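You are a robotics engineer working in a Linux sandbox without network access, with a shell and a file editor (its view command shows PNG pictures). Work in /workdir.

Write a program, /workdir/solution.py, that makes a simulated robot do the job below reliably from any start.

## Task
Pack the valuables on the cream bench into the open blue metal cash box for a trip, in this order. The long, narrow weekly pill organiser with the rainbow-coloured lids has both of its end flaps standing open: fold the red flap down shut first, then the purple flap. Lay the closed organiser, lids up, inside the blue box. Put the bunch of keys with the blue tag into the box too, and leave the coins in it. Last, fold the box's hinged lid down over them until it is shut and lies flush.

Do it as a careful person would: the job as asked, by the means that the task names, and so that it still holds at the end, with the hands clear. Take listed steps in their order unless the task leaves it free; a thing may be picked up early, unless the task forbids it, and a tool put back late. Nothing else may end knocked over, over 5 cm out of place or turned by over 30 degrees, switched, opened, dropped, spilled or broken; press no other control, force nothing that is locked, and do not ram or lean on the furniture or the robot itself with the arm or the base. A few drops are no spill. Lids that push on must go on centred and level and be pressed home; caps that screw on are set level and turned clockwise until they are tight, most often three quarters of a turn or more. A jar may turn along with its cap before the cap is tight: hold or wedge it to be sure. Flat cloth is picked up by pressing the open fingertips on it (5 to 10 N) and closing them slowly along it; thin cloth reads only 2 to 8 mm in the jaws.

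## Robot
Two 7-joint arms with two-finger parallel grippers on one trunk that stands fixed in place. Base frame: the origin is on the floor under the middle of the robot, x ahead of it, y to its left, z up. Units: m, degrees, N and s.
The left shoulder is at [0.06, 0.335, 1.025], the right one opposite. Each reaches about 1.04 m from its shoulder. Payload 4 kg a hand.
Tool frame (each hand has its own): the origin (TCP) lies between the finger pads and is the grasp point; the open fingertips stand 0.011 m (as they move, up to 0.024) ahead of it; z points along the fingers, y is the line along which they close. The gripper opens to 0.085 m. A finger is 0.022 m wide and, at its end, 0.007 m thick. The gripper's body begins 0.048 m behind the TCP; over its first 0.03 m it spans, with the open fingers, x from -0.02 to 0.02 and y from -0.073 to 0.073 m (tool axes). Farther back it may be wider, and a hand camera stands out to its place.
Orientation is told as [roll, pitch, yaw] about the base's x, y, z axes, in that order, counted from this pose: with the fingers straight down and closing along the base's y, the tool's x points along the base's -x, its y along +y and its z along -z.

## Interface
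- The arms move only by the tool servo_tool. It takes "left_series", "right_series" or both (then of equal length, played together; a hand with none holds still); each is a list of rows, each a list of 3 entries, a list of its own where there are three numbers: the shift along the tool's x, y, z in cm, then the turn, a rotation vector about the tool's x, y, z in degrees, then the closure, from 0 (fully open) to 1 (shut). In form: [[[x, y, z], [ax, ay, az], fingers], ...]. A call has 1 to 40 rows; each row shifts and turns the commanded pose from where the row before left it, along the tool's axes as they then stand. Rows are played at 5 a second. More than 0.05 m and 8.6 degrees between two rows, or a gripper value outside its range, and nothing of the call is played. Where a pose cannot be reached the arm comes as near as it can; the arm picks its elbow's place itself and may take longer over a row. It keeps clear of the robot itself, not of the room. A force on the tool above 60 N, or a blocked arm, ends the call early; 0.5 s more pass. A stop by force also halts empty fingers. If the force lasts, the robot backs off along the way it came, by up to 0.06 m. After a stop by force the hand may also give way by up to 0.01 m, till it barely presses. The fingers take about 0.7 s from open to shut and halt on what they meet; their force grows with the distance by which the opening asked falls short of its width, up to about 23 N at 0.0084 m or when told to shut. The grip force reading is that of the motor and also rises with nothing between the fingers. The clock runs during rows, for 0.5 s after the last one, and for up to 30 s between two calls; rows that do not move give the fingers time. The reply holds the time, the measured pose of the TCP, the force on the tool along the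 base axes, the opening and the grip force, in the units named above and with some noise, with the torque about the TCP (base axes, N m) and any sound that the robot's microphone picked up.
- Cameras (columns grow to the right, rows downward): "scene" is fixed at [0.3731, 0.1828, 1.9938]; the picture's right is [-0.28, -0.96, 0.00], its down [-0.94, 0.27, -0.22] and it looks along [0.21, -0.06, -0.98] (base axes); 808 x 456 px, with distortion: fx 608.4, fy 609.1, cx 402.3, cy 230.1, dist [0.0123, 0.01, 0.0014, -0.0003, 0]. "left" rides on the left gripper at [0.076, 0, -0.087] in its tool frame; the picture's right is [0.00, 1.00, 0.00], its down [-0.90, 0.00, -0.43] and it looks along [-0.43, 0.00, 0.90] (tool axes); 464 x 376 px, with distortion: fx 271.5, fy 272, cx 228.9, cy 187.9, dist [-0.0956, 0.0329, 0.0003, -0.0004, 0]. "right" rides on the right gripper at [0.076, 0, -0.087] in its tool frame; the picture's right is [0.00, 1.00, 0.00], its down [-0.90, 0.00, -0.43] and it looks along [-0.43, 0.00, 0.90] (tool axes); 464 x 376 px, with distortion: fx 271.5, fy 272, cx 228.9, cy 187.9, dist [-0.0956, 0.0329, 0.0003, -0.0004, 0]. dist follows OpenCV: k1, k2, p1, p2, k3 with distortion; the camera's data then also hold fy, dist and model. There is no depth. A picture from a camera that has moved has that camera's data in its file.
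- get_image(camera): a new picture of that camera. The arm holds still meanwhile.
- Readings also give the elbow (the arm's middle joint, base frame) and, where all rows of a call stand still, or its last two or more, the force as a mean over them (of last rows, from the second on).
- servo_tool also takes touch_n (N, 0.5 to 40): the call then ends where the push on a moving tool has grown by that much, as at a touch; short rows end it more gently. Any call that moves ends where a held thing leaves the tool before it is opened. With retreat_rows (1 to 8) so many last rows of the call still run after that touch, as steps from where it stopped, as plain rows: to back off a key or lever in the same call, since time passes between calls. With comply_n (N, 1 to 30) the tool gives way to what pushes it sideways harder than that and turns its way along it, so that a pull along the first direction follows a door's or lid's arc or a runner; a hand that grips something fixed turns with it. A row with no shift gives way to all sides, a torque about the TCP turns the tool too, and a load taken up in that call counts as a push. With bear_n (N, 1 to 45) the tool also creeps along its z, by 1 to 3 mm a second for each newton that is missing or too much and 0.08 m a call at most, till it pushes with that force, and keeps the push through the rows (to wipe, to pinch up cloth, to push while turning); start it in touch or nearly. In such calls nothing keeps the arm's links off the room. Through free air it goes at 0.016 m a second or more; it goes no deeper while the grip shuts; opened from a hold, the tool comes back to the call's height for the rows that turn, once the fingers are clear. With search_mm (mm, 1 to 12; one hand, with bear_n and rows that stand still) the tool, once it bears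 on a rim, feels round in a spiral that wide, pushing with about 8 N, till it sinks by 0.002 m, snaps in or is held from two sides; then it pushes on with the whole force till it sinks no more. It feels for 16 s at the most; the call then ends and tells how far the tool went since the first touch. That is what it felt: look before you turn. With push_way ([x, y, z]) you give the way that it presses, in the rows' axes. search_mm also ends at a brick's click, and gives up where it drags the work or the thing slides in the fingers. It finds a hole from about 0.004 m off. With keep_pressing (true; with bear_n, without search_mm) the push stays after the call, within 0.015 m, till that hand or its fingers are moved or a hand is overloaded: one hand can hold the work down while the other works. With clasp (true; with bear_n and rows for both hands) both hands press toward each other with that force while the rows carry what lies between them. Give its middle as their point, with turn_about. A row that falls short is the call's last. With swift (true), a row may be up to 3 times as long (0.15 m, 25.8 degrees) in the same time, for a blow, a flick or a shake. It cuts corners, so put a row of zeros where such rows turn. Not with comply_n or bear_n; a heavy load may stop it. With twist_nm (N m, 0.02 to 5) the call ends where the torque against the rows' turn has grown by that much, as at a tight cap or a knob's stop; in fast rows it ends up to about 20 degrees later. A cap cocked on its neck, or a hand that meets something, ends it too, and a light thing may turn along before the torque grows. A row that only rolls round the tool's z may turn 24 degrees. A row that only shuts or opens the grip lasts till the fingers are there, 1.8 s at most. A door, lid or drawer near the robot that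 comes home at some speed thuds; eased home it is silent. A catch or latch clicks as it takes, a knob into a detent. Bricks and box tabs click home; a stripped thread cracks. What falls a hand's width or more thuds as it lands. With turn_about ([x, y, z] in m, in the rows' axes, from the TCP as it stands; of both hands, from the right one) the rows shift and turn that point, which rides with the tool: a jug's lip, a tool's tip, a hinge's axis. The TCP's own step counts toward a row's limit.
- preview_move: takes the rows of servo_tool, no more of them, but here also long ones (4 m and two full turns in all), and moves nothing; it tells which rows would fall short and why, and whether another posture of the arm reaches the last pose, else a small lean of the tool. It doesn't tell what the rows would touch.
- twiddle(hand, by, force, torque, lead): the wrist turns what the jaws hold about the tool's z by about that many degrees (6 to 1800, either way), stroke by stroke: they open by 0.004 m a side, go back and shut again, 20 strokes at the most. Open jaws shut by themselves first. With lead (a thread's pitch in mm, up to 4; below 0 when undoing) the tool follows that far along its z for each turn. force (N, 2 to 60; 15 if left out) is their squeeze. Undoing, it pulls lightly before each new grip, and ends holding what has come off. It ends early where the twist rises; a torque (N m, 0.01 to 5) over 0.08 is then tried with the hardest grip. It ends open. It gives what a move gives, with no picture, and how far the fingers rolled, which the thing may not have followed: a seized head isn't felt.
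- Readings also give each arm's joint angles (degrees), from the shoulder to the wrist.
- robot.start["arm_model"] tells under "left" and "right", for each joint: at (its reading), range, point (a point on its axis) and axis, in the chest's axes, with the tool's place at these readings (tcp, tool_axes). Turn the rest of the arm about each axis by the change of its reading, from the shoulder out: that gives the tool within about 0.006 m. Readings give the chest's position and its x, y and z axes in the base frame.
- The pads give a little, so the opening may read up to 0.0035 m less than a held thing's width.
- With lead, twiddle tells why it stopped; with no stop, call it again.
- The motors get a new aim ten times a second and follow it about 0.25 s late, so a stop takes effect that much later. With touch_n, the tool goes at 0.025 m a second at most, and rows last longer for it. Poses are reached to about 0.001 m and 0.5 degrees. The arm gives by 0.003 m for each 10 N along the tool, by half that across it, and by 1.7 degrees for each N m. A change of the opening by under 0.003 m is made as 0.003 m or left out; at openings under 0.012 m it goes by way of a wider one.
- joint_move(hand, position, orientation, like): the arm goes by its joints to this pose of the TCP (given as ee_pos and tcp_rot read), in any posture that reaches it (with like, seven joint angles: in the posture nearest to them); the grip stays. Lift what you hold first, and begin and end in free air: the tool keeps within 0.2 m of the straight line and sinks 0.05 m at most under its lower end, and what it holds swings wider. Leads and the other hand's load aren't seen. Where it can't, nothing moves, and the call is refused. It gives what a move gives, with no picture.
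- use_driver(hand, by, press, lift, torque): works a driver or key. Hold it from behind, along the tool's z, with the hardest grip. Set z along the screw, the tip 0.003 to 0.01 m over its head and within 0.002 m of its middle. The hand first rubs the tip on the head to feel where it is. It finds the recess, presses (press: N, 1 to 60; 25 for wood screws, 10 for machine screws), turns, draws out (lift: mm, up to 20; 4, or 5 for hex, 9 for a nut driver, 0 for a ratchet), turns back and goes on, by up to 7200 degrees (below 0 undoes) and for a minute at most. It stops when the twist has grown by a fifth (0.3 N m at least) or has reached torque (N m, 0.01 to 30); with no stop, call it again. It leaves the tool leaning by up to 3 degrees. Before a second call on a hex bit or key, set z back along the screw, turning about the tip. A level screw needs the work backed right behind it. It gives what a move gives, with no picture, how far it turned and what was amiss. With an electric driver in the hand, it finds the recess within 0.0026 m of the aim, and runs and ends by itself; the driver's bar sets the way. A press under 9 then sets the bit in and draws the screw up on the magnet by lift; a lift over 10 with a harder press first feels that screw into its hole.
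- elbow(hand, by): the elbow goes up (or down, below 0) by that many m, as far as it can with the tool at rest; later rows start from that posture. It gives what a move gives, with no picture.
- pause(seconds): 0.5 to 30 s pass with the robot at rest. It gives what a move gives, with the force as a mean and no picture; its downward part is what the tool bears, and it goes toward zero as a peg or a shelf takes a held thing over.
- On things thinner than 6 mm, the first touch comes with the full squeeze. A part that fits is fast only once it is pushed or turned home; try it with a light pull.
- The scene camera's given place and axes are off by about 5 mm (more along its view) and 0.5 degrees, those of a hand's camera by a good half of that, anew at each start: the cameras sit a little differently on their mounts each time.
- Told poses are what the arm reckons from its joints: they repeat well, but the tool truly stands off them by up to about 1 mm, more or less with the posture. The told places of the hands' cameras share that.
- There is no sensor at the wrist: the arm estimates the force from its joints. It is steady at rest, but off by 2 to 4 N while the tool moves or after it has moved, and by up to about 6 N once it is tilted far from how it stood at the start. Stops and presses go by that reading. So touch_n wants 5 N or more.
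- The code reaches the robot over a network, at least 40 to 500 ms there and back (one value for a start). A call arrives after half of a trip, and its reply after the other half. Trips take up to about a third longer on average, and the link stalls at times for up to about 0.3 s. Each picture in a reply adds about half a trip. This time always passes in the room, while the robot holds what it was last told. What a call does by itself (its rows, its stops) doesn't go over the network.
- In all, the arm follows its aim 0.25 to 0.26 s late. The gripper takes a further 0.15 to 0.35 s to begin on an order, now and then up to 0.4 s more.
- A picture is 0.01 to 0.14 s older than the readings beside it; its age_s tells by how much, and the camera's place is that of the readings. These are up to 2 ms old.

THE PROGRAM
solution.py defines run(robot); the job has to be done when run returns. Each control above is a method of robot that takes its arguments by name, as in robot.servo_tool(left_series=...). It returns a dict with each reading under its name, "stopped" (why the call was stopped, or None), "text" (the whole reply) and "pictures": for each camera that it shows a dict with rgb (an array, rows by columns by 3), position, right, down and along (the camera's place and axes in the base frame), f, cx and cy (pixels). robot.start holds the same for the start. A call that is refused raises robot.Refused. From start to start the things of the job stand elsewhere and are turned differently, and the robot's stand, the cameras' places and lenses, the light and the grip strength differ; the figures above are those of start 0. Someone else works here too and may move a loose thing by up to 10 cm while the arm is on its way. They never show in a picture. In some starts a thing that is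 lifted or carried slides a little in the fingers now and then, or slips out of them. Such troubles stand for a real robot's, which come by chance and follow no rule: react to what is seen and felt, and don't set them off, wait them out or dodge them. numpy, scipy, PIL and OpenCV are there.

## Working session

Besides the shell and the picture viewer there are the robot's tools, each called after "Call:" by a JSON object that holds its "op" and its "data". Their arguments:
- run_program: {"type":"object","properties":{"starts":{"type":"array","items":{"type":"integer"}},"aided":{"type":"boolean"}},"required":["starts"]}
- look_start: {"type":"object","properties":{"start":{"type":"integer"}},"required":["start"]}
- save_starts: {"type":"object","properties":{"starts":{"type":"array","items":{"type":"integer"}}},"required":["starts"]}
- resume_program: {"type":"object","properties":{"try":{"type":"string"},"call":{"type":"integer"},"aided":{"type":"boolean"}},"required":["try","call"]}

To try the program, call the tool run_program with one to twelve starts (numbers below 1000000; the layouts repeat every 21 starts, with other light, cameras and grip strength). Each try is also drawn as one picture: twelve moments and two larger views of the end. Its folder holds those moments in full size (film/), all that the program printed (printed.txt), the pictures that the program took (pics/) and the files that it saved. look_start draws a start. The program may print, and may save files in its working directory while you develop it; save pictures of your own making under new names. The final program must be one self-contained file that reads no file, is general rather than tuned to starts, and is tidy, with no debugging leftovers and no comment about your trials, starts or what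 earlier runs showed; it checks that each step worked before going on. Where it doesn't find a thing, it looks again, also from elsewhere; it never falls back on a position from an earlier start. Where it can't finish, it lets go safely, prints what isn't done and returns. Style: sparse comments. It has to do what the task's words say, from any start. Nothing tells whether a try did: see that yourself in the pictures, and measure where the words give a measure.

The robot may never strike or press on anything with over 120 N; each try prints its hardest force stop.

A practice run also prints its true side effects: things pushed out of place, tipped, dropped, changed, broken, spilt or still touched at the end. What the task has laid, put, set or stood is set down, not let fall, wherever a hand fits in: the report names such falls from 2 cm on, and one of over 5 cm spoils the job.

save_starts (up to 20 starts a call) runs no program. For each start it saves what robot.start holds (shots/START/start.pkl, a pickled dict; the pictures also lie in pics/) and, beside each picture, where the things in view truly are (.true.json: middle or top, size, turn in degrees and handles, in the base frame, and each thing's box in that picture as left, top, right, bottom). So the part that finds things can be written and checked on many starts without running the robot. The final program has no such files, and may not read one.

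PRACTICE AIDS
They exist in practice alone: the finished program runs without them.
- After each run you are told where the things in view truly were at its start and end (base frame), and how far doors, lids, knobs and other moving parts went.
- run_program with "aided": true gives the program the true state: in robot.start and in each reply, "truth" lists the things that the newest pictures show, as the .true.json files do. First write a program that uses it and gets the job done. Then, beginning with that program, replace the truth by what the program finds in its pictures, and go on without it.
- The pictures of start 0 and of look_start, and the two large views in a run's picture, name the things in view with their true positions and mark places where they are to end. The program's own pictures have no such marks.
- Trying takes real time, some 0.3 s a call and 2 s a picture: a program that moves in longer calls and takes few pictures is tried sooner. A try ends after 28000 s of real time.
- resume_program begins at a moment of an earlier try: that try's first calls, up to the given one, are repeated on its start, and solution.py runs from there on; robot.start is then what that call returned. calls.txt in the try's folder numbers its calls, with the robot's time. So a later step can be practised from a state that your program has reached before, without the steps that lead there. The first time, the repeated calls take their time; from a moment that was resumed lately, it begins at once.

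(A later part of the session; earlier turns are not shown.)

```bash
cd /workdir && cat src/c_move.py src/d_plan.py
```

```text
UPPER_ARM, FOREARM, WRIST_TO_TCP = 0.421, 0.314, 0.3095
CLUTTER_HEIGHT = 0.17
BLOCKED = 100.0


class Trouble(Exception):
    pass


def tool_axes(yaw, lean=(0.0, 0.0)):
    """Fingers down and turned by `yaw`, then the wrist leant toward `lean` by its length in degrees."""
    return Rotation.from_rotvec(np.radians([-lean[1], lean[0], 0.0])).as_matrix() @ spin(yaw) @ FINGERS_DOWN


def yaw_and_lean(axes):
    back = -axes[:, 2]
    lean = back[:2] / (np.linalg.norm(back[:2]) + 1e-9) * np.degrees(np.arccos(np.clip(back[2], -1, 1)))
    return heading(-(tool_axes(0.0, lean) @ FINGERS_DOWN).T @ axes[:, 0]), lean


def leans(sizes, count=8):
    return [np.zeros(2)] + [size * spin(a)[:2, 0] for size in sizes for a in np.arange(count) * 360 / count]


def over(values, limit):
    return np.clip(values - limit, 0, None)


def unpacked(frames):
    return np.array([f.p for f in frames]), np.array([f.R for f in frames])


def backed(frame, by):
    return frame.shifted(-by * frame.R[:, 2])


def levelled(frame, points, z):
    """The frame, raised or lowered until the lowest of its points is at this height."""
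    return frame.shifted(UP * (z - frame(points)[:, 2].min()))


def touching(axes, point, normal):
    """The pose in which the shut fingertips meet a surface with this normal at this point."""
    tips = fingertips(0.0) @ axes.T
    weights = np.exp(-(tips - tips[0]) @ normal / 0.0004)
    return Frame(point - weights @ tips / weights.sum(), axes)


def block(frame, low, high):
    low, high = np.array(low, float), np.array(high, float)
    return Frame(frame((low + high) / 2), frame.R), (high - low) / 2


def block_gaps(blocks, points):
    gaps = np.full(points.shape[:-1], 1.0)
    for frame, half in blocks:
        outside = np.abs(frame.local(points)) - half
        gaps = np.minimum(gaps, np.linalg.norm(outside.clip(0), axis=-1) + outside.max(-1).clip(None, 0))
    return gaps


def wall_blocks(box):
    (x, y), t = BOX_HALF, 0.003
    return [block(box.frame, (a, b, 0), (c, d, BOX_RIM))
            for a, b, c, d in ((-x, -y, x, t - y), (-x, y - t, x, y + 0.004), (-x, -y, t - x, y), (x - t, -y, x, y))]


def lid_block(frame, degrees):
    return block(frame @ hinged(BOX_HINGE, degrees), (-BOX_HALF[0], -0.174, 0), (BOX_HALF[0], 0, LID_DEPTH))


def organiser_block(frame):
    return block(frame, (-0.105, -0.028, 0), (0.105, 0.020, 0.026))


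def flap_block(frame, cell):
    return block(frame @ flap_frame(cell, FLAP_OPEN), (-0.014, -0.048, -0.002), (0.014, 0, 0.001))


ORGANISER_BALLS = np.array([(x, y, 0.013, 0.013) for x in np.linspace(-0.093, 0.093, 9) for y in (-0.016, 0.008)])
KEY_BALLS = np.array([(x, y, 0.004, 0.005) for x, y in (
    (-0.030, 0), (-0.022, 0.009), (-0.022, -0.009), (0.030, 0), (0.020, 0.027), (0.020, -0.027),
    (-0.007, 0.017), (-0.007, -0.017), (0.008, 0.0), (0.026, 0.014), (0.026, -0.014))])


def carried(balls, held):
    return np.column_stack([held(balls[:, :3]), balls[:, 3]])


@dataclass
class Room:
    blocks: list
    clutter: Clutter

    def cost(self, places, axes, balls, berth=0.025):
        centres = places[:, None] + np.einsum("nij,kj->nki", axes, balls[:, :3])
        hard = (block_gaps(self.blocks, centres) - balls[:, 3]).min(1)
        beside = (self.clutter.distance(centres) if self.clutter else 1.0) - balls[:, 3]
        above = centres[..., 2] - balls[:, 3] - BENCH
        soft = np.minimum(np.maximum(beside, above - CLUTTER_HEIGHT), beside + 0.10).min(1)
        return (50 * over(berth, hard) + 150 * over(0.008, hard) + 20 * over(0.025, soft)
                + BLOCKED * ((hard < 0.002) | (above.min(1) < -0.006)))

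    def unseen(self, frames, points):
        """For each pose of a hand, the share of the points that its camera would miss."""
        places, axes = unpacked(frames)
        eyes = places + axes @ CAMERA
        rays = points - eyes[:, None]
        local = np.einsum("nki,nij->nkj", rays, axes)
        pitch = np.degrees(np.arctan2(-local[..., 0], local[..., 2]))
        framed = (pitch > -5) & (pitch < 40) & (np.abs(local[..., 1]) < 0.55 * np.linalg.norm(local, axis=2))
        along = eyes[:, None, None] + np.linspace(0, 0.9, 12)[:, None] * rays[:, :, None]
        return 1 - (framed & (block_gaps(self.blocks, along).min(2) > 0)).mean(1)


class Hand:
    def __init__(self, robot, side):
        self.robot, self.side = robot, side
        self.outward = 1.0 if side == "left" else -1.0
        self.shoulder = np.array(robot.start["chest position"]) + [0.06, 0.335 * self.outward, 0.0]
        self.note(robot.start)
        self.aim, self.opening = self.pose, min(self.width, OPEN)
        self.clicked = False
        self.mount_error, self.mount_score = np.zeros(3), 0.0

    def note(self, reply):
        axes = Rotation.from_euler("xyz", reply[self.side + "_tcp_rot"], degrees=True).as_matrix() @ FINGERS_DOWN
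        self.pose = Frame(np.array(reply[self.side + "_ee_pos"], float), axes)
        self.width = reply[self.side + "_gripper_width"]
        self.joints = reply[self.side + "_joint angles"]
        self.push = reply[self.side + "_contact_force"][2]

    def look(self):
        picture = self.robot.get_image(camera=self.side)["pictures"][self.side]
        if self.width > 0.08:
            error, score = mount_error(View(picture), self.pose, self.width)
            if score > self.mount_score:
                self.mount_error, self.mount_score = error, score
        return View({**picture, "position": picture["position"] + self.pose.R @ self.mount_error}, self.pose, self.width)

    def posture(self, places, axes):
        """Shoulder-to-wrist distance, wrist bend and the last joint's way from its stop, with the elbow up and out."""
        reach = places - WRIST_TO_TCP * axes[:, :, 2] - self.shoulder
        distance = np.linalg.norm(reach, axis=1, keepdims=True)
        along = reach / distance
        side = np.cross(UP, along)
        side /= np.linalg.norm(side, axis=1, keepdims=True)
        foot = np.minimum((distance ** 2 + UPPER_ARM ** 2 - FOREARM ** 2) / (2 * distance), UPPER_ARM)
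        bulge = 0.9 * np.cross(along, side) + 0.436 * self.outward * side
        forearm = reach - foot * along - np.sqrt(UPPER_ARM ** 2 - foot ** 2) * bulge
        local = np.einsum("ni,nij->nj", forearm / np.linalg.norm(forearm, axis=1, keepdims=True), axes)
        bend = np.degrees(np.arccos(np.clip(local[:, 2], -1, 1)))
        return distance[:, 0], bend, np.degrees(np.arctan2(-local[:, 1], -local[:, 0])) % 360

    def strain(self, places, axes):
        distance, bend, wind = self.posture(places, axes)
        slack = np.minimum(wind, 360 - wind)
        return (25 * over(distance, 0.70) + 0.05 * over(bend, 105) + 0.04 * over(40, bend) + 0.03 * over(35, slack)
                + BLOCKED * ((distance > 0.726) | (distance < 0.3) | (bend > 114) | (bend < 18) | (slack < 12)))

    def cost(self, room, frames, balls, berth=0.025):
        places, axes = unpacked(frames)
        return self.strain(places, axes) + room.cost(places, axes, balls, berth)

    def unwound(self, frame, wind=None):
        """The yaw counted so that turning evenly between two such yaws never crosses the wrist's stop."""
        if wind is None:
            wind = self.posture(frame.p[None], frame.R[None])[2][0]
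        return wrap(yaw_and_lean(frame.R)[0] - wind) + wind

    @property
    def yaw(self):
        return self.unwound(self.aim, 180 - self.outward * self.joints[6])

    def within_reach(self, place, yaw, lean):
        """The lean, grown toward the shoulder as far as it takes to reach this place."""
        toward = (self.shoulder - place)[:2] / np.linalg.norm((self.shoulder - place)[:2])
        tries = [lean + extra * toward for extra in range(0, 45, 4)]
        axes = np.array([tool_axes(yaw, t) for t in tries])
        distance, bend, _ = self.posture(np.tile(place, (len(tries), 1)), axes)
        return tries[int(np.argmax((distance < 0.712) & (bend < 108)))]

    def route(self, room, goal, balls, laden):
        """The cheapest way up, across and down, as (cost, frames); a load stays low and away from the bench's edge."""
        start, (first_yaw, last_yaw) = self.aim, (self.yaw, self.unwound(goal))
        first, last = (start.p, first_yaw, yaw_and_lean(start.R)[1]), (goal.p, last_yaw, yaw_and_lean(goal.R)[1])

        def stop(place, z, turned):
            place, yaw = np.append(place[:2], z), first_yaw + turned * (last_yaw - first_yaw)
            return place, yaw, self.within_reach(place, yaw, first[2] + turned * (last[2] - first[2]))

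        lowest = max(start.p[2], goal.p[2])
        heights = [lowest] + [z for z in BENCH + np.array([0.11, 0.16, 0.21, 0.27, 0.30, 0.33]) if z > lowest + 0.01]
        asides = [np.zeros(3)] + [0.05 * spin(a)[:, 0] for a in (180, 90, -90, 0)]
        ways = [(0.0, [])]
        for z, aside, turned in itertools.product(heights, asides, (0, 1)):
            effort = 2 * np.linalg.norm(aside) + 2 * (z - lowest)
            ways.append((effort + 0.1 * turned, [(start.p + aside, z, 0), (start.p + aside, z, turned), (goal.p, z, 1)]))
            for share in (0.25, 0.45, 0.65) if laden and not aside[1] else ():
                place = start.p + share * (goal.p - start.p) + aside
                ways.append((effort, [(place, start.p[2], turned), (place, z, turned), (goal.p, z, 1)]))
        ends, best = self.cost(room, [start, goal], balls).max(), (np.inf, None)
        for effort, middle in sorted(ways, key=lambda way: way[0]):
            if effort < best[0]:
                stops = [first] + [stop(*entry) for entry in middle] + [last]
                frames = [f for a, b in zip(stops, stops[1:]) for f in self.glide(a, b)]
                costs, places = self.cost(room, frames, balls), unpacked(frames)[0]
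                if laden:
                    effort += 4 * (places[:, 2] - start.p[2]).clip(0).mean() + 15 * over(room.clutter.line - 0.22, places[:, 0].min())
                best = min(best, (effort + over(costs.max(), ends) + 0.5 * costs.mean(), frames), key=lambda way: way[0])
        return best

    @staticmethod
    def glide(a, b):
        count = int(np.ceil(max(np.linalg.norm(b[0] - a[0]) / 0.03,
                                (abs(b[1] - a[1]) + np.linalg.norm(b[2] - a[2])) / 8) - 1e-6))
        return [Frame(a[0] + t * (b[0] - a[0]), tool_axes(a[1] + t * (b[1] - a[1]), a[2] + t * (b[2] - a[2])))
                for t in np.linspace(0, 1, count + 1)] if count > 0 else [Frame(a[0], tool_axes(a[1], a[2]))]

    def rows(self, frames, step, degrees):
        rows, reached, at = [], [], self.aim
        for goal in frames:
            twist = Rotation.from_matrix(at.R.T @ goal.R).as_rotvec()
            count = max(1, int(np.ceil(max(np.linalg.norm(goal.p - at.p) / step,
                                           np.degrees(np.linalg.norm(twist)) / degrees) - 1e-3)))
            shift, part = (goal.p - at.p) / count, Rotation.from_rotvec(twist / count).as_matrix()
            for _ in range(count):
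                rows.append([(100 * shift @ at.R).tolist(), np.degrees(twist / count).tolist(),
                             float(np.clip(1 - self.opening / OPEN, 0, 1))])
                at = Frame(at.p + shift, at.R @ part)
                reached.append(at)
        return rows, reached

    def reaches(self, frames):
        frames = frames[:-1:int(np.ceil(len(frames) / 30))] + frames[-1:]
        rows, _ = self.rows(frames, 1.0, 60.0)
        return "fall short" not in self.robot.preview_move(**{self.side + "_series": rows[:40]})["text"]

    def follow(self, frames, step=0.04, degrees=8.4, **options):
        """Plays the frames and returns why the arm stopped early, or None."""
        rows, reached = self.rows(frames, step, degrees)
        for i in range(0, len(rows), 40):
            reply = self.robot.servo_tool(**{self.side + "_series": rows[i:i + 40]}, **options)
            self.note(reply)
            self.clicked |= "click" in str(reply.get("heard", ""))
            self.aim = reached[i:i + 40][-1]
            if reply["stopped"] or "out of reach" in reply["text"]:
                level = angle_between(self.aim.R, self.pose.R) < 1.0
                self.aim = Frame(self.pose.p, self.aim.R if level else self.pose.R)
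            if reply["stopped"]:
                return reply["stopped"]
        return None

    def move(self, frames, step=0.04, degrees=8.4):
        stopped = self.follow(frames, step, degrees)
        if stopped or not frames[-1].near(self.pose, 0.012, 4.0):
            raise Trouble(f"the {self.side} hand did not arrive ({stopped or 'it fell short'})")

    def feel(self, frames, newtons=7.0, step=0.005):
        """Moves gently and tells whether it met something."""
        stopped = self.follow(frames, step, 3.0, touch_n=newtons)
        if stopped and "as much as was asked" not in stopped:
            raise Trouble(f"the {self.side} hand was stopped ({stopped})")
        return stopped is not None

    def press(self, newtons):
        """Presses down a little more at a time until a catch clicks or the push is this hard."""
        start = self.aim
        for depth in np.arange(0.004, 0.08, 0.004):
            if self.follow([start.shifted(-depth * UP)]) or self.clicked or self.push > newtons:
                break
        top = self.pose(fingertips(0.0))[:, 2].min()
        self.move([start], 0.02)
        return top

    def way(self, room, goal, load=None, width=0.0):
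        balls = hand_balls(max(self.width, width))
        cost, frames = self.route(room, goal, balls if load is None else np.vstack([balls, load]), load is not None)
        return frames if cost < BLOCKED / 2 else None

    def travel(self, room, goal, load=None, opening=None):
        frames = self.way(room, goal, load, opening or 0.0)
        if frames is None:
            raise Trouble(f"no free way for the {self.side} hand")
        if opening is not None:
            self.opening = opening
        self.move(frames)

    def jaws(self, opening):
        self.opening = opening
        self.follow([self.aim])

    def relax(self):
        """Brings the arm back to its plain elbow-up posture without moving the hand."""
        like = self.outward * np.array([-35.0, 0.0, -15.0, 0.0, 0.0, 0.0, 0.0]) + [0, 10, 0, 97, 0, 85, 0]
        like[6] = self.joints[6]
        if np.abs(like - self.joints).max() > 40:
            orientation = Rotation.from_matrix(self.aim.R @ FINGERS_DOWN).as_euler("xyz", degrees=True)
            self.note(self.robot.joint_move(hand=self.side, position=self.aim.p.tolist(),
                                            orientation=orientation.tolist(), like=like.tolist()))


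RED, PURPLE = 0, 6
RISE = 0.068
SIGHT = np.array([-0.267, 0.0, 0.964])
LID_TOPS = np.array([((cell - 3) * CELL, -0.004, 0.028) for cell in range(1, 6)])
ORGANISER_TOPS = corners((-0.11, 0.11), (-0.028, 0.02), (0.028,))
KEY_TOPS = np.array([(-0.035, 0, 0.008), (0.035, 0, 0.008), (0.0, 0.028, 0.008), (0.0, -0.028, 0.008)])
BOX_TOPS = corners((-0.13, 0.13), (-0.09, 0.07), (BOX_RIM + 0.005,))


def attitudes(yaw, sizes, every=30):
    """Tool axes all round, upright and leaning, each with a small penalty for its lean."""
    return [(0.01 * np.linalg.norm(lean), tool_axes(yaw + more, lean))
            for more in range(0, 360, every) for lean in leans(sizes)]


def vantages(room, points, distance):
    target, options = points.mean(0), []
    for (_, axes), nearer in itertools.product(attitudes(0, (15, 30, 45)), (1.0, 0.85)):
        ray = axes @ SIGHT
        options.append((3 * (1 + ray[2]) + 1 - nearer, [Frame(target - nearer * distance * ray - axes @ CAMERA, axes)]))
    return with_view(options, room, points)


def with_view(options, room, points, weight=3.0):
    missed = room.unseen([frames[0] for _, frames in options], points)
    return [(penalty + weight * share, frames) for (penalty, frames), share in zip(options, missed)]


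def flap_folds(organiser, cell):
    """Hover, start behind the flap, then the arc that takes it down."""
    options = []
    flaps = [organiser @ flap_frame(cell, degrees) for degrees in (FLAP_OPEN, 95, 75, 55, 35, 12)]
    spot = np.array([0.001 * np.sign(cell - 3), -0.036, 0.0])
    for penalty, axes in attitudes(organiser.yaw, (15, 30)):
        arc = [touching(axes, flap(spot), flap.R[:, 2]) for flap in flaps]
        start = arc[0].shifted(0.02 * organiser.R[:, 1])
        askew = 0.4 * (1 - abs(axes[:, 1] @ organiser.R[:, 1]))
        options += [(2 * penalty + askew + extra, [backed(start, height), start] + arc[1:])
                    for height, extra in ((0.06, 0.0), (0.10, 0.1))]
    return options


def grips(frame, yaw, pitches, width, height):
    """Poses with the jaws across `frame`, from either side and leant about the line they close along."""
    poses = []
    for flip, pitch in itertools.product((0, 180), pitches):
        axes = spin(yaw + flip) @ FINGERS_DOWN @ turn((0, 1, 0), pitch)
        tips = fingertips(width) @ axes.T
        centre = np.append(-(tip_ahead(width) - height - 0.002) * axes[:2, 2], height - tips[:, 2].min())
        poses.append((abs(pitch), frame @ Frame(centre, axes)))
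    return poses


def organiser_grips(organiser):
    return [(0.02 * pitch + 25 * abs(along), pose) for along in (0.0, -0.015, 0.015, -0.03, 0.03)
            for pitch, pose in grips(organiser @ Frame(np.array([along, -0.004, 0.0]), np.eye(3)), 0,
                                     range(-40, 41, 10), ORGANISER_GRIP, 0.004)]


def organiser_beds(box):
    """The two ways the organiser can lie along the box's front wall."""
    return [box @ Frame(np.array([0.0, -0.018, COIN_TOP]) + spin(yaw) @ [0, 0.004, 0], spin(yaw)) for yaw in (0, 180)]


def laying(bed, held, axes):
    """Above the bed and in the bed, for a hand with these axes that holds the organiser like this."""
    middle = np.array([0.0, -0.004, 0.012])
    lowest = held(corners((-0.105, 0.105), (-0.02, 0.02), (0.0,)))
    laid = levelled(Frame(bed(middle) - axes @ held(middle), axes), lowest, bed.p[2])
    return [laid.shifted(RISE * UP), laid]


def organiser_carries(organiser, beds):
    """Hover, grip, above the bed and in the bed."""
    return [(penalty, [backed(grip, 0.08), grip] + laying(bed, grip.inverse() @ organiser, bed.R @ organiser.R.T @ grip.R))
            for penalty, grip in organiser_grips(organiser) for bed in beds]


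def corrected_layings(bed, held, axes):
    """Ways to lay an organiser that has turned in the fingers, with more or less of that turn made good."""
    twist = Rotation.from_matrix(axes.T @ bed.R @ held.R.T).as_rotvec()
    return [(2 * (1 - share) * np.linalg.norm(twist), laying(bed, held, axes @ Rotation.from_rotvec(share * twist).as_matrix()))
            for share in (0.0, 0.33, 0.67, 1.0)]


def key_grips(keys):
    """Hover and grip, with the jaws closing from the ring to the tip of the middle key."""
    options = []
    for askew, (height, extra) in itertools.product((-12, 0, 12), ((0.075, 0.0), (0.055, 0.2))):
        options += [(0.08 * pitch + 0.03 * abs(askew) + extra, [backed(pose, height), pose])
                    for pitch, pose in grips(keys, 90 + askew, range(-30, 31, 10), KEYS_LENGTH, -0.0025)]
    return options


def key_beds(room, box, held):
    """Above and on a free strip of the box's floor, for keys that are held like this."""
    load, options = carried(KEY_BALLS, held), []
    lowest = np.vstack([fingertips(KEYS_LENGTH), held(KEY_BALLS[:, :3] * [1, 1, 0])])
    spots = box(corners((-0.04, 0.0, 0.04), (-0.044, 0.032, 0.038, 0.044), (0.0,)))
    for (_, axes), spot in itertools.product(attitudes(box.yaw, (6, 12, 24), 15), spots):
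        laid = levelled(Frame(spot, axes), lowest, box.p[2] + COIN_TOP)
        options.append((0.06 * (laid @ held).tilt, [laid.shifted(RISE * UP), laid]))
    gaps = block_gaps(room.blocks, np.array([frames[1](load[:, :3]) for _, frames in options])).min(1) - 0.005
    return [(penalty + 120 * over(0.004, gap), frames) for (penalty, frames), gap in zip(options, gaps)]


def lid_pushes(box):
    """Hover, start behind the lid's top edge, and the level push that tips the lid over."""
    options = []
    for (penalty, axes), along, behind in itertools.product(
            attitudes(box.yaw, (15, 30, 45)), (-0.07, -0.035, 0.0, 0.035, 0.07), (0.18, 0.20)):
        push = [touching(axes, box((along, y, 0.195)), UP) for y in (behind, 0.12, 0.04)]
        options.append((penalty + abs(along), [push[0].shifted(0.05 * UP)] + push))
    return options


def lid_presses(box, angle):
    """Hover, then the arc on the lid's top that ends just over its place when shut."""
    options = []
    lids = [box @ hinged(BOX_HINGE, degrees) for degrees in np.linspace(angle + 8, 6, 4)]
    for (penalty, axes), along in itertools.product(attitudes(box.yaw, (12, 24)), (-0.04, 0.0, 0.04)):
        arc = [touching(axes, lid((along, -0.148, LID_DEPTH)), lid.R[:, 2]) for lid in lids]
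        options.append((3 * penalty + 3 * abs(along), [arc[0].shifted(0.03 * lids[0].R[:, 2])] + arc))
    return options
```

```bash
cd /workdir && cat src/e_job.py src/z_dev.py
```

```text
REST = np.array([0.33, 0.45, 1.10])
HARDEST_PRESS = 48.0
LID_TIPPED = 62.0
SETBACKS = 16


@dataclass(frozen=True)
class Hold:
    hand: Hand
    hover: Frame
    grip: Frame
    width: float
    load: np.ndarray


class Job:
    def __init__(self, robot):
        self.robot = robot
        self.hands = [Hand(robot, side) for side in ("left", "right")]
        self.box = self.organiser = self.clutter = self.hold = self.surveyed = self.chosen = None
        self.scene_error = np.zeros(3)
        self.standing, self.latched, self.shunned = {RED, PURPLE}, set(), []
        self.organiser_packed = self.keys_lifted = self.keys_packed = self.lid_clicked = self.lid_shut = False

    def room(self, organiser=True, but_flap=None, lid=None):
        if self.box is None:
            return Room([block(Frame.flat(0, 0, 0), (0.52, -1, 0), (1.2, 1, 0.23))], None)
        blocks = wall_blocks(self.box) + [lid_block(self.box.frame, self.box.lid if lid is None else lid)]
        if self.organiser is not None:
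            blocks += [flap_block(self.organiser, cell) for cell in self.standing if cell != but_flap]
            blocks += [organiser_block(self.organiser)] if organiser else []
        return Room(blocks, self.clutter)

    def resting(self, hand):
        return np.linalg.norm(hand.pose.p - REST * [1, hand.outward, 1]) < 0.03

    def choose(self, options, stages, hands=None, load=None):
        """The best hand and frames among (penalty, frames); each stage is (room, balls, berth) for one of the frames."""
        ranked, firsts = [], [frames[0] for _, frames in options]
        for hand in hands or self.hands:
            costs = np.array([hand.cost(room, [frames[k] for _, frames in options], balls, berth)
                              for k, (room, balls, berth) in enumerate(stages)])
            costs = costs.max(0) + costs.mean(0) + [penalty for penalty, _ in options]
            costs += [0.002 * angle_between(hand.aim.R, first.R) + 5 * over(-hand.outward * first.p[1], 0.05)
                      + sum(first.near(other, 0.04, 25) for other in self.shunned) for first in firsts]
            costs += 0.3 * any(other is not hand and not self.resting(other) for other in self.hands)
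            ranked += [(costs[i], hand, options[i][1]) for i in np.argsort(costs)[:8] if costs[i] < BLOCKED / 2]
        for _, hand, frames in sorted(ranked, key=lambda entry: entry[0]):
            way = hand.way(self.room(organiser=load is None or self.organiser_packed), frames[0], load)
            if way is not None:
                for other in self.hands:
                    if other is not hand:
                        self.park(other)
                if hand.reaches(way + frames[:2]):
                    self.chosen = frames[0]
                    return hand, frames
        raise Trouble("no hand has room for the next move")

    def park(self, hand):
        if not self.resting(hand):
            hand.travel(self.room(), Frame(REST * [1, hand.outward, 1], tool_axes(float(np.clip(hand.yaw, 110, 250)))))
            hand.relax()

    def scene(self):
        picture = self.robot.get_image(camera="scene")["pictures"]["scene"]
        return View({**picture, "position": np.asarray(picture["position"]) - self.scene_error})

    def overview(self):
        for hand in self.hands:
            self.park(hand)
        return self.scene()

    def close_view(self, points, distance, hands=None):
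        room = self.room()
        hand, (vantage,) = self.choose(vantages(room, points, distance), [(room, hand_balls(OPEN), 0.04)], hands)
        hand.travel(room, vantage, opening=OPEN)
        return hand.look()

    def search(self, what, find, first, sides):
        """Looks in the first view, then along the bench with the hands' cameras."""
        spots = [Frame.flat(0.65, y, 0)(corners((-0.12, 0.12), (-0.15, 0.15), (0.01,))) for y in sides]
        for view in itertools.chain([first], (self.close_view(points, 0.42) for points in spots)):
            found = find(view)
            if found:
                return found
        raise Trouble(f"I cannot find {what}")

    def survey(self):
        scene = self.overview()
        self.box = rough = self.search("the box", find_box, scene, (0.0, -0.25, 0.25))
        organiser = find_organiser(scene)
        self.organiser = organiser and organiser.frame
        self.clutter = Clutter(scene, self.box, self.organiser)
        view = self.close_view(self.box.frame(BOX_TOPS), 0.38)
        box = fit_box(view, rough, 0.3)
        box = box if box.quality > 0.6 else find_box(view)
        if box is None:
            raise Trouble("the box is not where the scene camera showed it")
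        in_scene = fit_box(scene, box)
        if in_scene.quality < 0.6 or not in_scene.frame.near(box.frame, 0.035, 4):
            raise Trouble("the box has moved")
        self.scene_error += in_scene.frame.p - box.frame.p
        self.box = box
        if box.lid > 90:
            self.locate_organiser(scene)
        self.surveyed = scene

    def locate_organiser(self, scene):
        self.organiser = self.search("the organiser", find_organiser, scene, (0.4, 0.15, -0.1, -0.4)).frame
        view = self.close_view(self.organiser(ORGANISER_TOPS), 0.28)
        sighting = find_organiser(view, BENCH + COIN_TOP * self.in_box(self.organiser.p))
        if (sighting is None or sighting.quality < 0.88) and self.in_box(self.organiser.p, 0.12):
            propped = find_propped_organiser(view)
            if propped and propped.frame.p[2] > BENCH + 0.015 and (sighting is None or propped.quality > sighting.quality + 0.08):
                sighting = propped
        if sighting is None:
            raise Trouble("the organiser is not where it was first seen")
        self.note_organiser(view, sighting.frame)

    def in_box(self, points, margin=0.0):
        return bool((np.abs(self.box.frame.local(points)[..., :2]) < BOX_HALF + margin).all())

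    def note_organiser(self, view, frame):
        self.organiser = frame
        for cell in (RED, PURPLE):
            angle = flap_angle(view, frame, cell)
            if angle:
                self.standing.add(cell)
                self.latched.discard(cell)
            elif angle == 0:
                self.standing.discard(cell)
        footprint = frame(corners((-0.1, 0.1), (-0.018, 0.018), (0.0,)))
        self.organiser_packed = self.in_box(footprint) and footprint[:, 2].max() < BENCH + 0.02

    def confirm_organiser(self, hand):
        """Looks once more from just above; returns the small correction that a planned move needs."""
        planned, propped = self.organiser, self.organiser.p[2] > BENCH + 0.015
        sighting = fit_organiser(hand.look(), planned, freedom=PROPPED if propped else LYING)
        if sighting.quality < 0.55 or not sighting.frame.near(planned, 0.012, 10 if propped else 5):
            raise Trouble("the organiser has moved")
        self.organiser = sighting.frame
        return sighting.frame @ planned.inverse()

    def confirm_box(self):
        if box_has_moved(self.scene(), self.surveyed, self.box):
            raise Trouble("the box has moved")

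    def fold_flap(self, cell):
        shut, whole, rest = hand_balls(0.0), self.room(), self.room(organiser=False, but_flap=cell)
        options = with_view(flap_folds(self.organiser, cell), whole, self.organiser(LID_TOPS), 2.0)
        hand, frames = self.choose(options, [(whole, shut, 0.02), (whole, shut, 0.0)] + [(rest, shut, 0.02)] * 5)
        hand.travel(whole, frames[0], opening=0.0)
        correction = self.confirm_organiser(hand)
        frames = [correction @ frame for frame in frames]
        hand.clicked = False
        if hand.feel(frames[:2], 9) or hand.feel(frames[2:], 9) and not hand.aim.near(frames[-1], 0.008, 5):
            raise Trouble("the fingers met something on their way round the flap")
        top = hand.press(HARDEST_PRESS) - self.organiser.p[2]
        self.standing.discard(cell)
        hand.move([backed(hand.aim, 0.06)], 0.02)
        if not hand.clicked and abs(top - FLAP_HINGE[2]) > 0.002:
            raise Trouble("the flap did not click shut")
        self.latched.add(cell)

    def take(self, hold):
        hand, grip = hold.hand, hold.grip
        if hand.feel([hold.hover, grip], 8) and not hand.aim.near(grip, 0.002, 5):
            raise Trouble("the fingers met something on their way down")
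        self.hold = hold
        hand.jaws(0.0)
        if abs(hand.width - hold.width) > 0.006:
            raise Trouble("the fingers did not close on it")
        hand.move([grip.shifted(0.025 * UP)], 0.01)
        self.check_hold()

    def check_hold(self):
        if self.hold.hand.width < self.hold.width - 0.015:
            raise Trouble("it slipped from the fingers")

    def set_down(self, laid, opening, leeway):
        """Lowers what is held until it rests, lets go and rises clear."""
        hand = self.hold.hand
        rests = hand.feel([laid.shifted(-0.015 * UP)], 5, 0.004)
        if not rests or hand.aim.p[2] > laid.p[2] + leeway:
            raise Trouble("it did not come to rest where it should")
        self.check_hold()
        hand.jaws(opening)
        self.hold = None
        hand.move([laid.shifted(RISE * UP)], 0.015)

    def pack_organiser(self):
        free, beds = self.room(organiser=False), organiser_beds(self.box.frame)
        taking, leaving = [(free, hand_balls(0.07), 0.02)] * 2, [(free, hand_balls(0.056), 0.012)] * 2
        options = with_view(organiser_carries(self.organiser, beds), free, self.organiser(LID_TOPS), 1.0)
        hand, (hover, grip, above, laid) = self.choose(options, taking + leaving)
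        held = grip.inverse() @ self.organiser
        bed = laid @ held
        hand.travel(self.room(), hover, opening=0.07)
        correction = self.confirm_organiser(hand)
        self.take(Hold(hand, correction @ hover, correction @ grip, ORGANISER_GRIP, carried(ORGANISER_BALLS, held)))
        for _ in range(3):
            hand.travel(free, above, carried(ORGANISER_BALLS, held))
            self.check_hold()
            self.confirm_box()
            seen = fit_organiser(hand.look(), hand.pose @ held, range(7), PROPPED)
            if seen.quality < 0.55:
                raise Trouble("the organiser has slid in the fingers")
            if seen.frame.near(hand.pose @ held, 0.005, 3):
                break
            held = hand.pose.inverse() @ seen.frame
            _, (above, laid) = self.choose(corrected_layings(bed, held, laid.R), leaving, [hand], carried(ORGANISER_BALLS, held))
        self.set_down(laid, 0.056, 0.02)
        self.organiser = bed
        view = self.close_view(bed(ORGANISER_TOPS), 0.25, [hand])
        sighting = fit_organiser(view, bed)
        if sighting.quality < 0.7:
            raise Trouble("the organiser does not lie as it was laid")
        self.note_organiser(view, sighting.frame)

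    def locate_keys(self):
        def guesses(view):
            return search_keys(view, self.box, self.clutter)

        for guess in self.search("the keys", guesses, self.overview(), (-0.45, -0.2, 0.1, 0.4)):
            keys = find_keys(self.close_view(guess(KEY_TOPS), 0.24), self.box, guess.p)
            if keys:
                return keys.frame
        raise Trouble("the keys are not where they were first seen")

    def keys_in_box(self, hands=None):
        floor = self.box.frame(corners((-0.07, 0.07), (0.01, 0.07), (0.01,)))
        return find_keys_in_box(self.close_view(floor, 0.25, hands), self.box) is not None

    def pack_keys(self):
        if self.keys_lifted and self.keys_in_box():
            self.keys_packed = True
            return
        keys, room = self.locate_keys(), self.room()
        stages = [(room, hand_balls(OPEN), 0.012)] * 2
        hand, (hover, grip) = self.choose(with_view(key_grips(keys), room, keys(KEY_TOPS), 1.0), stages)
        held = grip.inverse() @ keys
        hand.travel(room, hover, opening=OPEN)
        seen = find_keys(hand.look(), self.box, keys.p)
        if seen is None or not seen.frame.near(keys, 0.012, 10):
            raise Trouble("the keys have moved")
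        correction = seen.frame @ keys.inverse()
        load = carried(KEY_BALLS, held)
        self.take(Hold(hand, correction @ hover, correction @ grip, KEYS_LENGTH, load))
        self.keys_lifted = True
        _, (above, laid) = self.choose(key_beds(room, self.box.frame, held), stages, [hand], load)
        hand.travel(room, above, load)
        self.check_hold()
        self.confirm_box()
        self.set_down(laid, OPEN, 0.015)
        if not self.keys_in_box([hand]):
            raise Trouble("I do not see the keys in the box")
        self.keys_packed = True

    def shut_lid(self):
        shut = hand_balls(0.0)
        if self.box.lid > 80:
            stages = [(self.room(), shut, 0.012)] * 2 + [(self.room(lid=angle), WRIST_BALLS, 0.02) for angle in (90, LID_TIPPED)]
            hand, frames = self.choose(lid_pushes(self.box.frame), stages)
            hand.travel(self.room(), frames[0], opening=0.0)
            self.confirm_box()
            hand.clicked = False
            if hand.feel(frames[1:2], 9) or hand.feel(frames[2:], 25):
                raise Trouble("the lid does not give way")
            self.lid_clicked = hand.clicked
            self.box = replace(self.box, lid=0.0 if hand.clicked else LID_TIPPED)
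        hand, frames = self.choose(lid_presses(self.box.frame, self.box.lid), [(self.room(lid=0.0), shut, 0.012)] * 5)
        hand.travel(self.room(), frames[0], opening=0.0)
        hand.clicked = False
        hand.feel(frames[1:], 12)
        self.box = replace(self.box, lid=0.0)
        top = hand.press(8 if self.lid_clicked else HARDEST_PRESS) - BENCH
        hand.move([backed(hand.aim, 0.05)], 0.02)
        if abs(top - BOX_HINGE[2] - LID_DEPTH) > 0.003:
            self.lid_clicked = False
            raise Trouble("the lid does not lie flush")
        box = find_box(self.overview())
        if box is None or box.lid > 20:
            raise Trouble("the box does not look shut")
        self.lid_shut = True

    def let_go(self):
        """Sets whatever is still held down where it was taken, and frees the hand."""
        if self.hold is None:
            return
        hand, hover, grip = self.hold.hand, self.hold.hover, self.hold.grip
        hand.jaws(0.0)
        if hand.width > 0.02 and not hand.aim.near(grip, 0.01, 5):
            hand.travel(self.room(organiser=self.organiser_packed), grip.shifted(0.025 * UP), self.hold.load)
            hand.feel([grip.shifted(-0.012 * UP)], 5, 0.004)
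        opening, self.hold = min(self.hold.width + 0.022, OPEN), None
        if hand.aim.near(grip, 0.03, 5):
            hand.jaws(opening)
            hand.move([hover], 0.015)

    def steps_left(self):
        steps = [(f"shutting the {LID_COLOURS[cell]} flap", cell in self.latched, partial(self.fold_flap, cell))
                 for cell in (RED, PURPLE)]
        steps += [("laying the organiser in the box", self.organiser_packed, self.pack_organiser),
                  ("putting the keys into the box", self.keys_packed, self.pack_keys),
                  ("shutting the box", self.lid_shut, self.shut_lid)]
        return [(name, step) for name, done, step in steps if not done]


def run(robot):
    job, setbacks = Job(robot), 0
    while job.steps_left() and setbacks < SETBACKS:
        name, step = job.steps_left()[0]
        try:
            if job.surveyed is None:
                job.let_go()
                job.survey()
            else:
                step()
        except (Trouble, robot.Refused) as trouble:
            print(f"While {name}: {trouble}.")
            job.shunned += [job.chosen] if job.chosen else []
            job.surveyed = job.chosen = None
            setbacks += 1
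    try:
        job.let_go()
        for hand in job.hands:
            job.park(hand)
    except (Trouble, robot.Refused) as trouble:
        print(f"While clearing the hands: {trouble}.")
    left = [name for name, _ in job.steps_left()]
    print("Not done: " + "; ".join(left) + "." if left else "The box is packed and shut.")


# ---------------- development logging ----------------
import time as _time
_T = {}
_run = run
_print = print
_log = []


def print(*a):
    line = " ".join(str(x) for x in a)
    _log.append(line)
    if line[:1] not in " =":
        _print(line[:200])


class _Proxy:
    def __init__(self, robot):
        self._r = robot
        self.start, self.Refused = robot.start, robot.Refused
        self.n = 0
        self._truth(robot.start)

    def _truth(self, rep):
        for t in rep.get("truth", []) or []:
            if isinstance(t, dict):
                _T[t["name"]] = {**_T.get(t["name"], {}), **t, "call": self.n}

    def __getattr__(self, name):
        f = getattr(self._r, name)

        def call(**kw):
            rep = f(**kw)
            self.n += 1
            self._truth(rep)
            if name == "servo_tool":
                side = "left" if "left_series" in kw else "right"
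                j = rep[side + "_joint angles"]
                print(f"  [{self.n}] t{rep['time']:.0f} {side[0]} n{len(kw[side + '_series'])} tn{kw.get('touch_n', '-')}",
                      np.round(rep[side + "_ee_pos"], 3).tolist(), "F", rep[side + "_contact_force"], "w", rep[side + "_gripper_width"],
                      "j", np.round(j).astype(int).tolist(), (rep["stopped"] or "").replace("the force on the tool changed by as much as was asked", "TOUCH").split("; the comm")[0][:150], rep.get("heard", "") or "")
            elif name == "preview_move":
                if "fall short" in rep["text"]:
                    print(f"  [{self.n}] PREVIEW", rep["text"])
            elif name == "joint_move":
                print(f"  [{self.n}] joint_move", rep[kw["hand"] + "_joint angles"], rep["stopped"])
            else:
                print(f"  [{self.n}] {name} {kw.get('camera')}", _state())
            return rep
        return call


def _state():
    out = ""
    for n, k in (("weekly pill box", "O"), ("bunch of keys", "K"), ("cash box", "B")):
        if n in _T:
            t = _T[n]
            out += f" {k}{t.get('centre', t.get('top'))} {t['yaw']} t{t.get('tilt')}"
    out += " " + " ".join(f"{n[:3]}{t['now']}" for n, t in _T.items() if "lid" in n and "now" in t and abs(t["now"]) > 0.05)
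    return out


def _err(frame, name, off=(0, 0)):
    if frame is None:
        return "None"
    s = f"{np.round(frame.p, 3).tolist()} yaw {frame.yaw:.1f} tilt {frame.tilt:.1f}"
    if name in _T:
        t = _T[name]
        d = frame.p[:2] - np.array(t.get("centre", t.get("top"))[:2]) - spin(t["yaw"])[:2, :2] @ off
        s += f" ERR {np.round(d * 1000, 1).tolist()} {wrap(frame.yaw - t['yaw']):.1f}"
    return s


def _wrapf(name, show):
    f = globals()[name]

    def g(*a, **k):
        t0 = _time.process_time()
        r = f(*a, **k)
        print(f"    {name}: {show(r)} ({_time.process_time() - t0:.1f}s)")
        return r
    globals()[name] = g


def _wrapm(cls, name, show=None):
    f = getattr(cls, name)

    def g(self, *a, **k):
        if show is None:
            print("==", name, *a)
        t0 = _time.process_time()
        r = f(self, *a, **k)
        if show:
            print(f"    {name}: {show(self, r)} ({_time.process_time() - t0:.1f}s)")
        return r
    setattr(cls, name, g)


def _sight(name, off=(0, 0)):
    return lambda r: "None" if r is None else f"q{r.quality:.2f} lid {r.lid:.1f} " + _err(r.frame, name, off)


def _chosen(self, r):
    hand, frames = r
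    d, b, w = hand.posture(*unpacked(frames))
    y, l = yaw_and_lean(frames[-1].R)
    return f"{hand.side} {np.round(frames[-1].p, 3).tolist()} yaw {y:.0f} lean {np.round(l).tolist()} d{d.max():.3f} bend {b.min():.0f}-{b.max():.0f} wind {w[0]:.0f}/{w[-1]:.0f}"


def run(robot):
    _wrapf("fit_organiser", _sight("weekly pill box"))
    _wrapf("find_box", _sight("cash box"))
    _wrapf("find_keys", _sight("bunch of keys"))
    _wrapf("find_keys_in_box", _sight("bunch of keys"))
    _wrapf("flap_angle", str)
    _wrapf("mount_error", lambda r: f"{np.round(r[0] * 1000, 1)} {r[1]:.2f}")
    _wrapf("search_keys", lambda r: [_err(f, "bunch of keys") for f in r])
    _wrapm(Job, "choose", _chosen)
    _wrapm(Job, "survey", lambda s, r: "box " + _sight("cash box")(s.box) + f" scene_error {np.round(s.scene_error * 1000, 1)}")
    for n in ("fold_flap", "pack_organiser", "pack_keys", "shut_lid", "let_go"):
        _wrapm(Job, n)
    global SETBACKS
    SETBACKS = 6
    _wrapf("box_has_moved", str)
    _wrapm(Hand, "press", lambda s, r: f"top {r - BENCH:.4f} clicked {s.clicked}")
    try:
        _run(_Proxy(robot))
    finally:
        open("log.txt", "w").write("\n".join(_log) + "\n")
```

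```bash
cd /workdir && cat lib.py t_plan.py t_p3.py && ls runs | tail -30 && cat runs/019_start9/printed.txt && cat runs/019_start9/log.txt | head -20
```

```text
import numpy as np, cv2, json, pickle, glob, os
from PIL import Image
def project(p,P):
    P=np.asarray(P,float)
    d=P-np.asarray(p['position'])
    z=d@np.asarray(p['along']); x=d@np.asarray(p['right'])/z; y=d@np.asarray(p['down'])/z
    k1,k2,p1,p2,k3=p.get('dist',[0]*5)
    r=x*x+y*y; s=1+r*(k1+r*(k2+r*k3))
    u=x*s+2*p1*x*y+p2*(r+2*x*x); v=y*s+p1*(r+2*y*y)+2*p2*x*y
    return np.stack([p['cx']+p['f']*u,p['cy']+p.get('fy',p['f'])*v],-1)
def top(p,z,x0,x1,y0,y1,res):
    xs=np.arange(x1,x0,-res); ys=np.arange(y1,y0,-res)
    X,Y=np.meshgrid(xs,ys,indexing='ij')
    uv=project(p,np.stack([X,Y,np.full_like(X,z)],-1)).astype(np.float32)
    return cv2.remap(p['rgb'],uv[...,0],uv[...,1],cv2.INTER_CUBIC)
def load(png):
    p=json.load(open(png[:-4]+'.json')); p['rgb']=np.array(Image.open(png).convert('RGB'))
    for k in('position','right','down','along'): p[k]=np.array(p[k])
    return p
def start(s): return pickle.load(open(f'shots/{s}/start.pkl','rb'))
def truth(s):
    T={}
    for x in json.load(open(f'shots/{s}/pics/000_scene.true.json'))['things']: T.setdefault(x['name'],x)
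    return T
def save(n,im): Image.fromarray(im).save(n)
def grid(ims,c):
    ims=list(ims)
    while len(ims)%c: ims.append(np.zeros_like(ims[0]))
    return np.vstack([np.hstack(ims[i:i+c]) for i in range(0,len(ims),c)])
def local(p,c,yaw,z,hx,hy,res,ticks=0.01):
    xs=np.arange(-hx,hx,res); ys=np.arange(hy,-hy,-res)
    X,Y=np.meshgrid(xs,ys); a=np.radians(yaw)
    P=np.stack([c[0]+X*np.cos(a)-Y*np.sin(a),c[1]+X*np.sin(a)+Y*np.cos(a),np.full_like(X,z)],-1)
    uv=project(p,P).astype(np.float32)
    im=cv2.remap(p['rgb'],uv[...,0],uv[...,1],cv2.INTER_CUBIC)
    if ticks:
        for i in range(-int(hx/ticks),int(hx/ticks)+1):
            for j in range(-int(hy/ticks),int(hy/ticks)+1):
                cv2.circle(im,(int(round((i*ticks+hx)/res)),int(round((hy-j*ticks)/res))),3 if i==j==0 else 1,(255,0,255),-1)
    return im
import sys,time,glob,pickle,os
exec(''.join(open(f).read() for f in sorted(glob.glob('src/[a-e]_*.py'))))
import lib
class R:
    Refused=KeyError
    def preview_move(s,**k): return {'text':'every row is in reach'}
def make(s):
    r=R(); r.start=lib.start(s); T=lib.truth(s)
    j=Job(r)
    for h in j.hands:
        h.aim=h.pose=Frame(REST*[1,h.outward,1],tool_axes(180+23*h.outward)); h.joints=[0,0,0,0,0,0,0]
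    O=T['weekly pill box'];B=T['cash box'];K=T['bunch of keys']
    j.box=Sighting(Frame.flat(*B['top'][:2],B['yaw']),1,105.)
    j.organiser=Frame.flat(*O['centre'][:2],O['yaw'])
    k=Frame.flat(*K['centre'][:2],K['yaw']); j.keys=k
    fn=f'v/clutter{s}.pkl'
    if not os.path.exists(fn):
        v=View(r.start['pictures']['scene']); pickle.dump(Clutter(v,find_box(v),find_organiser(v).frame),open(fn,'wb'))
    j.clutter=pickle.load(open(fn,'rb'))
    return j
exec(open('t_p1.py').read().split('for s in range')[0])
for s in range(21):
    j=make(s); line='%2d'%s; j.standing=set()
    free=j.room(organiser=False)
    o=with_view(organiser_carries(j.organiser, organiser_beds(j.box.frame)), free, j.organiser(LID_TOPS), 1.0)
    c,t,f=best(j,o,[(free, hand_balls(.07), 0.02)] * 2 + [(free, hand_balls(0.056), 0.012)] * 2)
    def show(h,f0,goal,load,room,w):
        h.aim=h.pose=f0.shifted(0.025*UP); h.width=w; h.joints=[0]*6+[h.outward*(180-h.posture(h.aim.p[None],h.aim.R[None])[2][0])]
        t0=time.time(); balls=np.vstack([hand_balls(w),load]); c,fr=h.route(room,goal,balls,True)
        z=np.array([x.p[2] for x in fr])-h.aim.p[2]
        g=min((block_gaps(room.blocks,x(balls[:,:3]))-balls[:,3]).min() for x in fr); k=min((j.clutter.distance(x(load[:,:3]))-load[:,3]).min() for x in fr)
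        return ' c%.1f n%d low%d top%.2f g%.0f k%.0f xmin%.2f %.1fs'%(c,len(fr),(z<0.01).sum(),z.max()+0.025,g*1000,k*1000,min(x.p[0] for x in fr)-j.clutter.line+0.275,time.time()-t0)
    h=j.hands[t[0]=='r']; line+=' |O '+t+show(h,f[1],f[2],carried(ORGANISER_BALLS,f[1].inverse()@j.organiser),free,0.048)
    j.organiser=organiser_beds(j.box.frame)[0]; room=j.room()
    o=with_view(key_grips(j.keys), room, j.keys(KEY_TOPS), 1.0)
    c,t,f=best(j,o,[(room, hand_balls(.085), 0.012)] * 2); held=f[1].inverse()@j.keys; h=j.hands[t[0]=='r']
    c,t,f2=best(j,key_beds(room,j.box.frame,held),[(room, hand_balls(0.085), 0.012)] * 2,[h])
    line+=' |K '+t+show(h,f[1],f2[0],carried(KEY_BALLS,held),room,0.07)
    print(line)
003_start5
004_start5
005_start5
006_start5
007_start12
008_start12
010_start5
011_start5
012_start5
013_start0
013_start1
013_start2
013_start3
014_start2
015_start2
016_start0
016_start1
016_start2
016_start3
017_start3
018_start3
019_start3
019_start4
019_start6
019_start7
019_start8
019_start9
While shutting the red flap: no free way for the left hand.
While shutting the red flap: no free way for the left hand.
While shutting the red flap: no free way for the left hand.
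While shutting the red flap: no free way for the left hand.
While shutting the red flap: no free way for the left hand.
While shutting the red flap: no free way for the left hand.
While clearing the hands: no free way for the left hand.
Not done: shutting the red flap; shutting the purple flap; laying the organiser in the box; putting the keys into the box; shutting the box.
== let_go
While shutting the red flap: no free way for the left hand.
== let_go
While shutting the red flap: no free way for the left hand.
== let_go
While shutting the red flap: no free way for the left hand.
== let_go
While shutting the red flap: no free way for the left hand.
== let_go
While shutting the red flap: no free way for the left hand.
== let_go
While shutting the red flap: no free way for the left hand.
== let_go
While clearing the hands: no free way for the left hand.
Not done: shutting the red flap; shutting the purple flap; laying the organiser in the box; putting the keys into the box; shutting the box.
```

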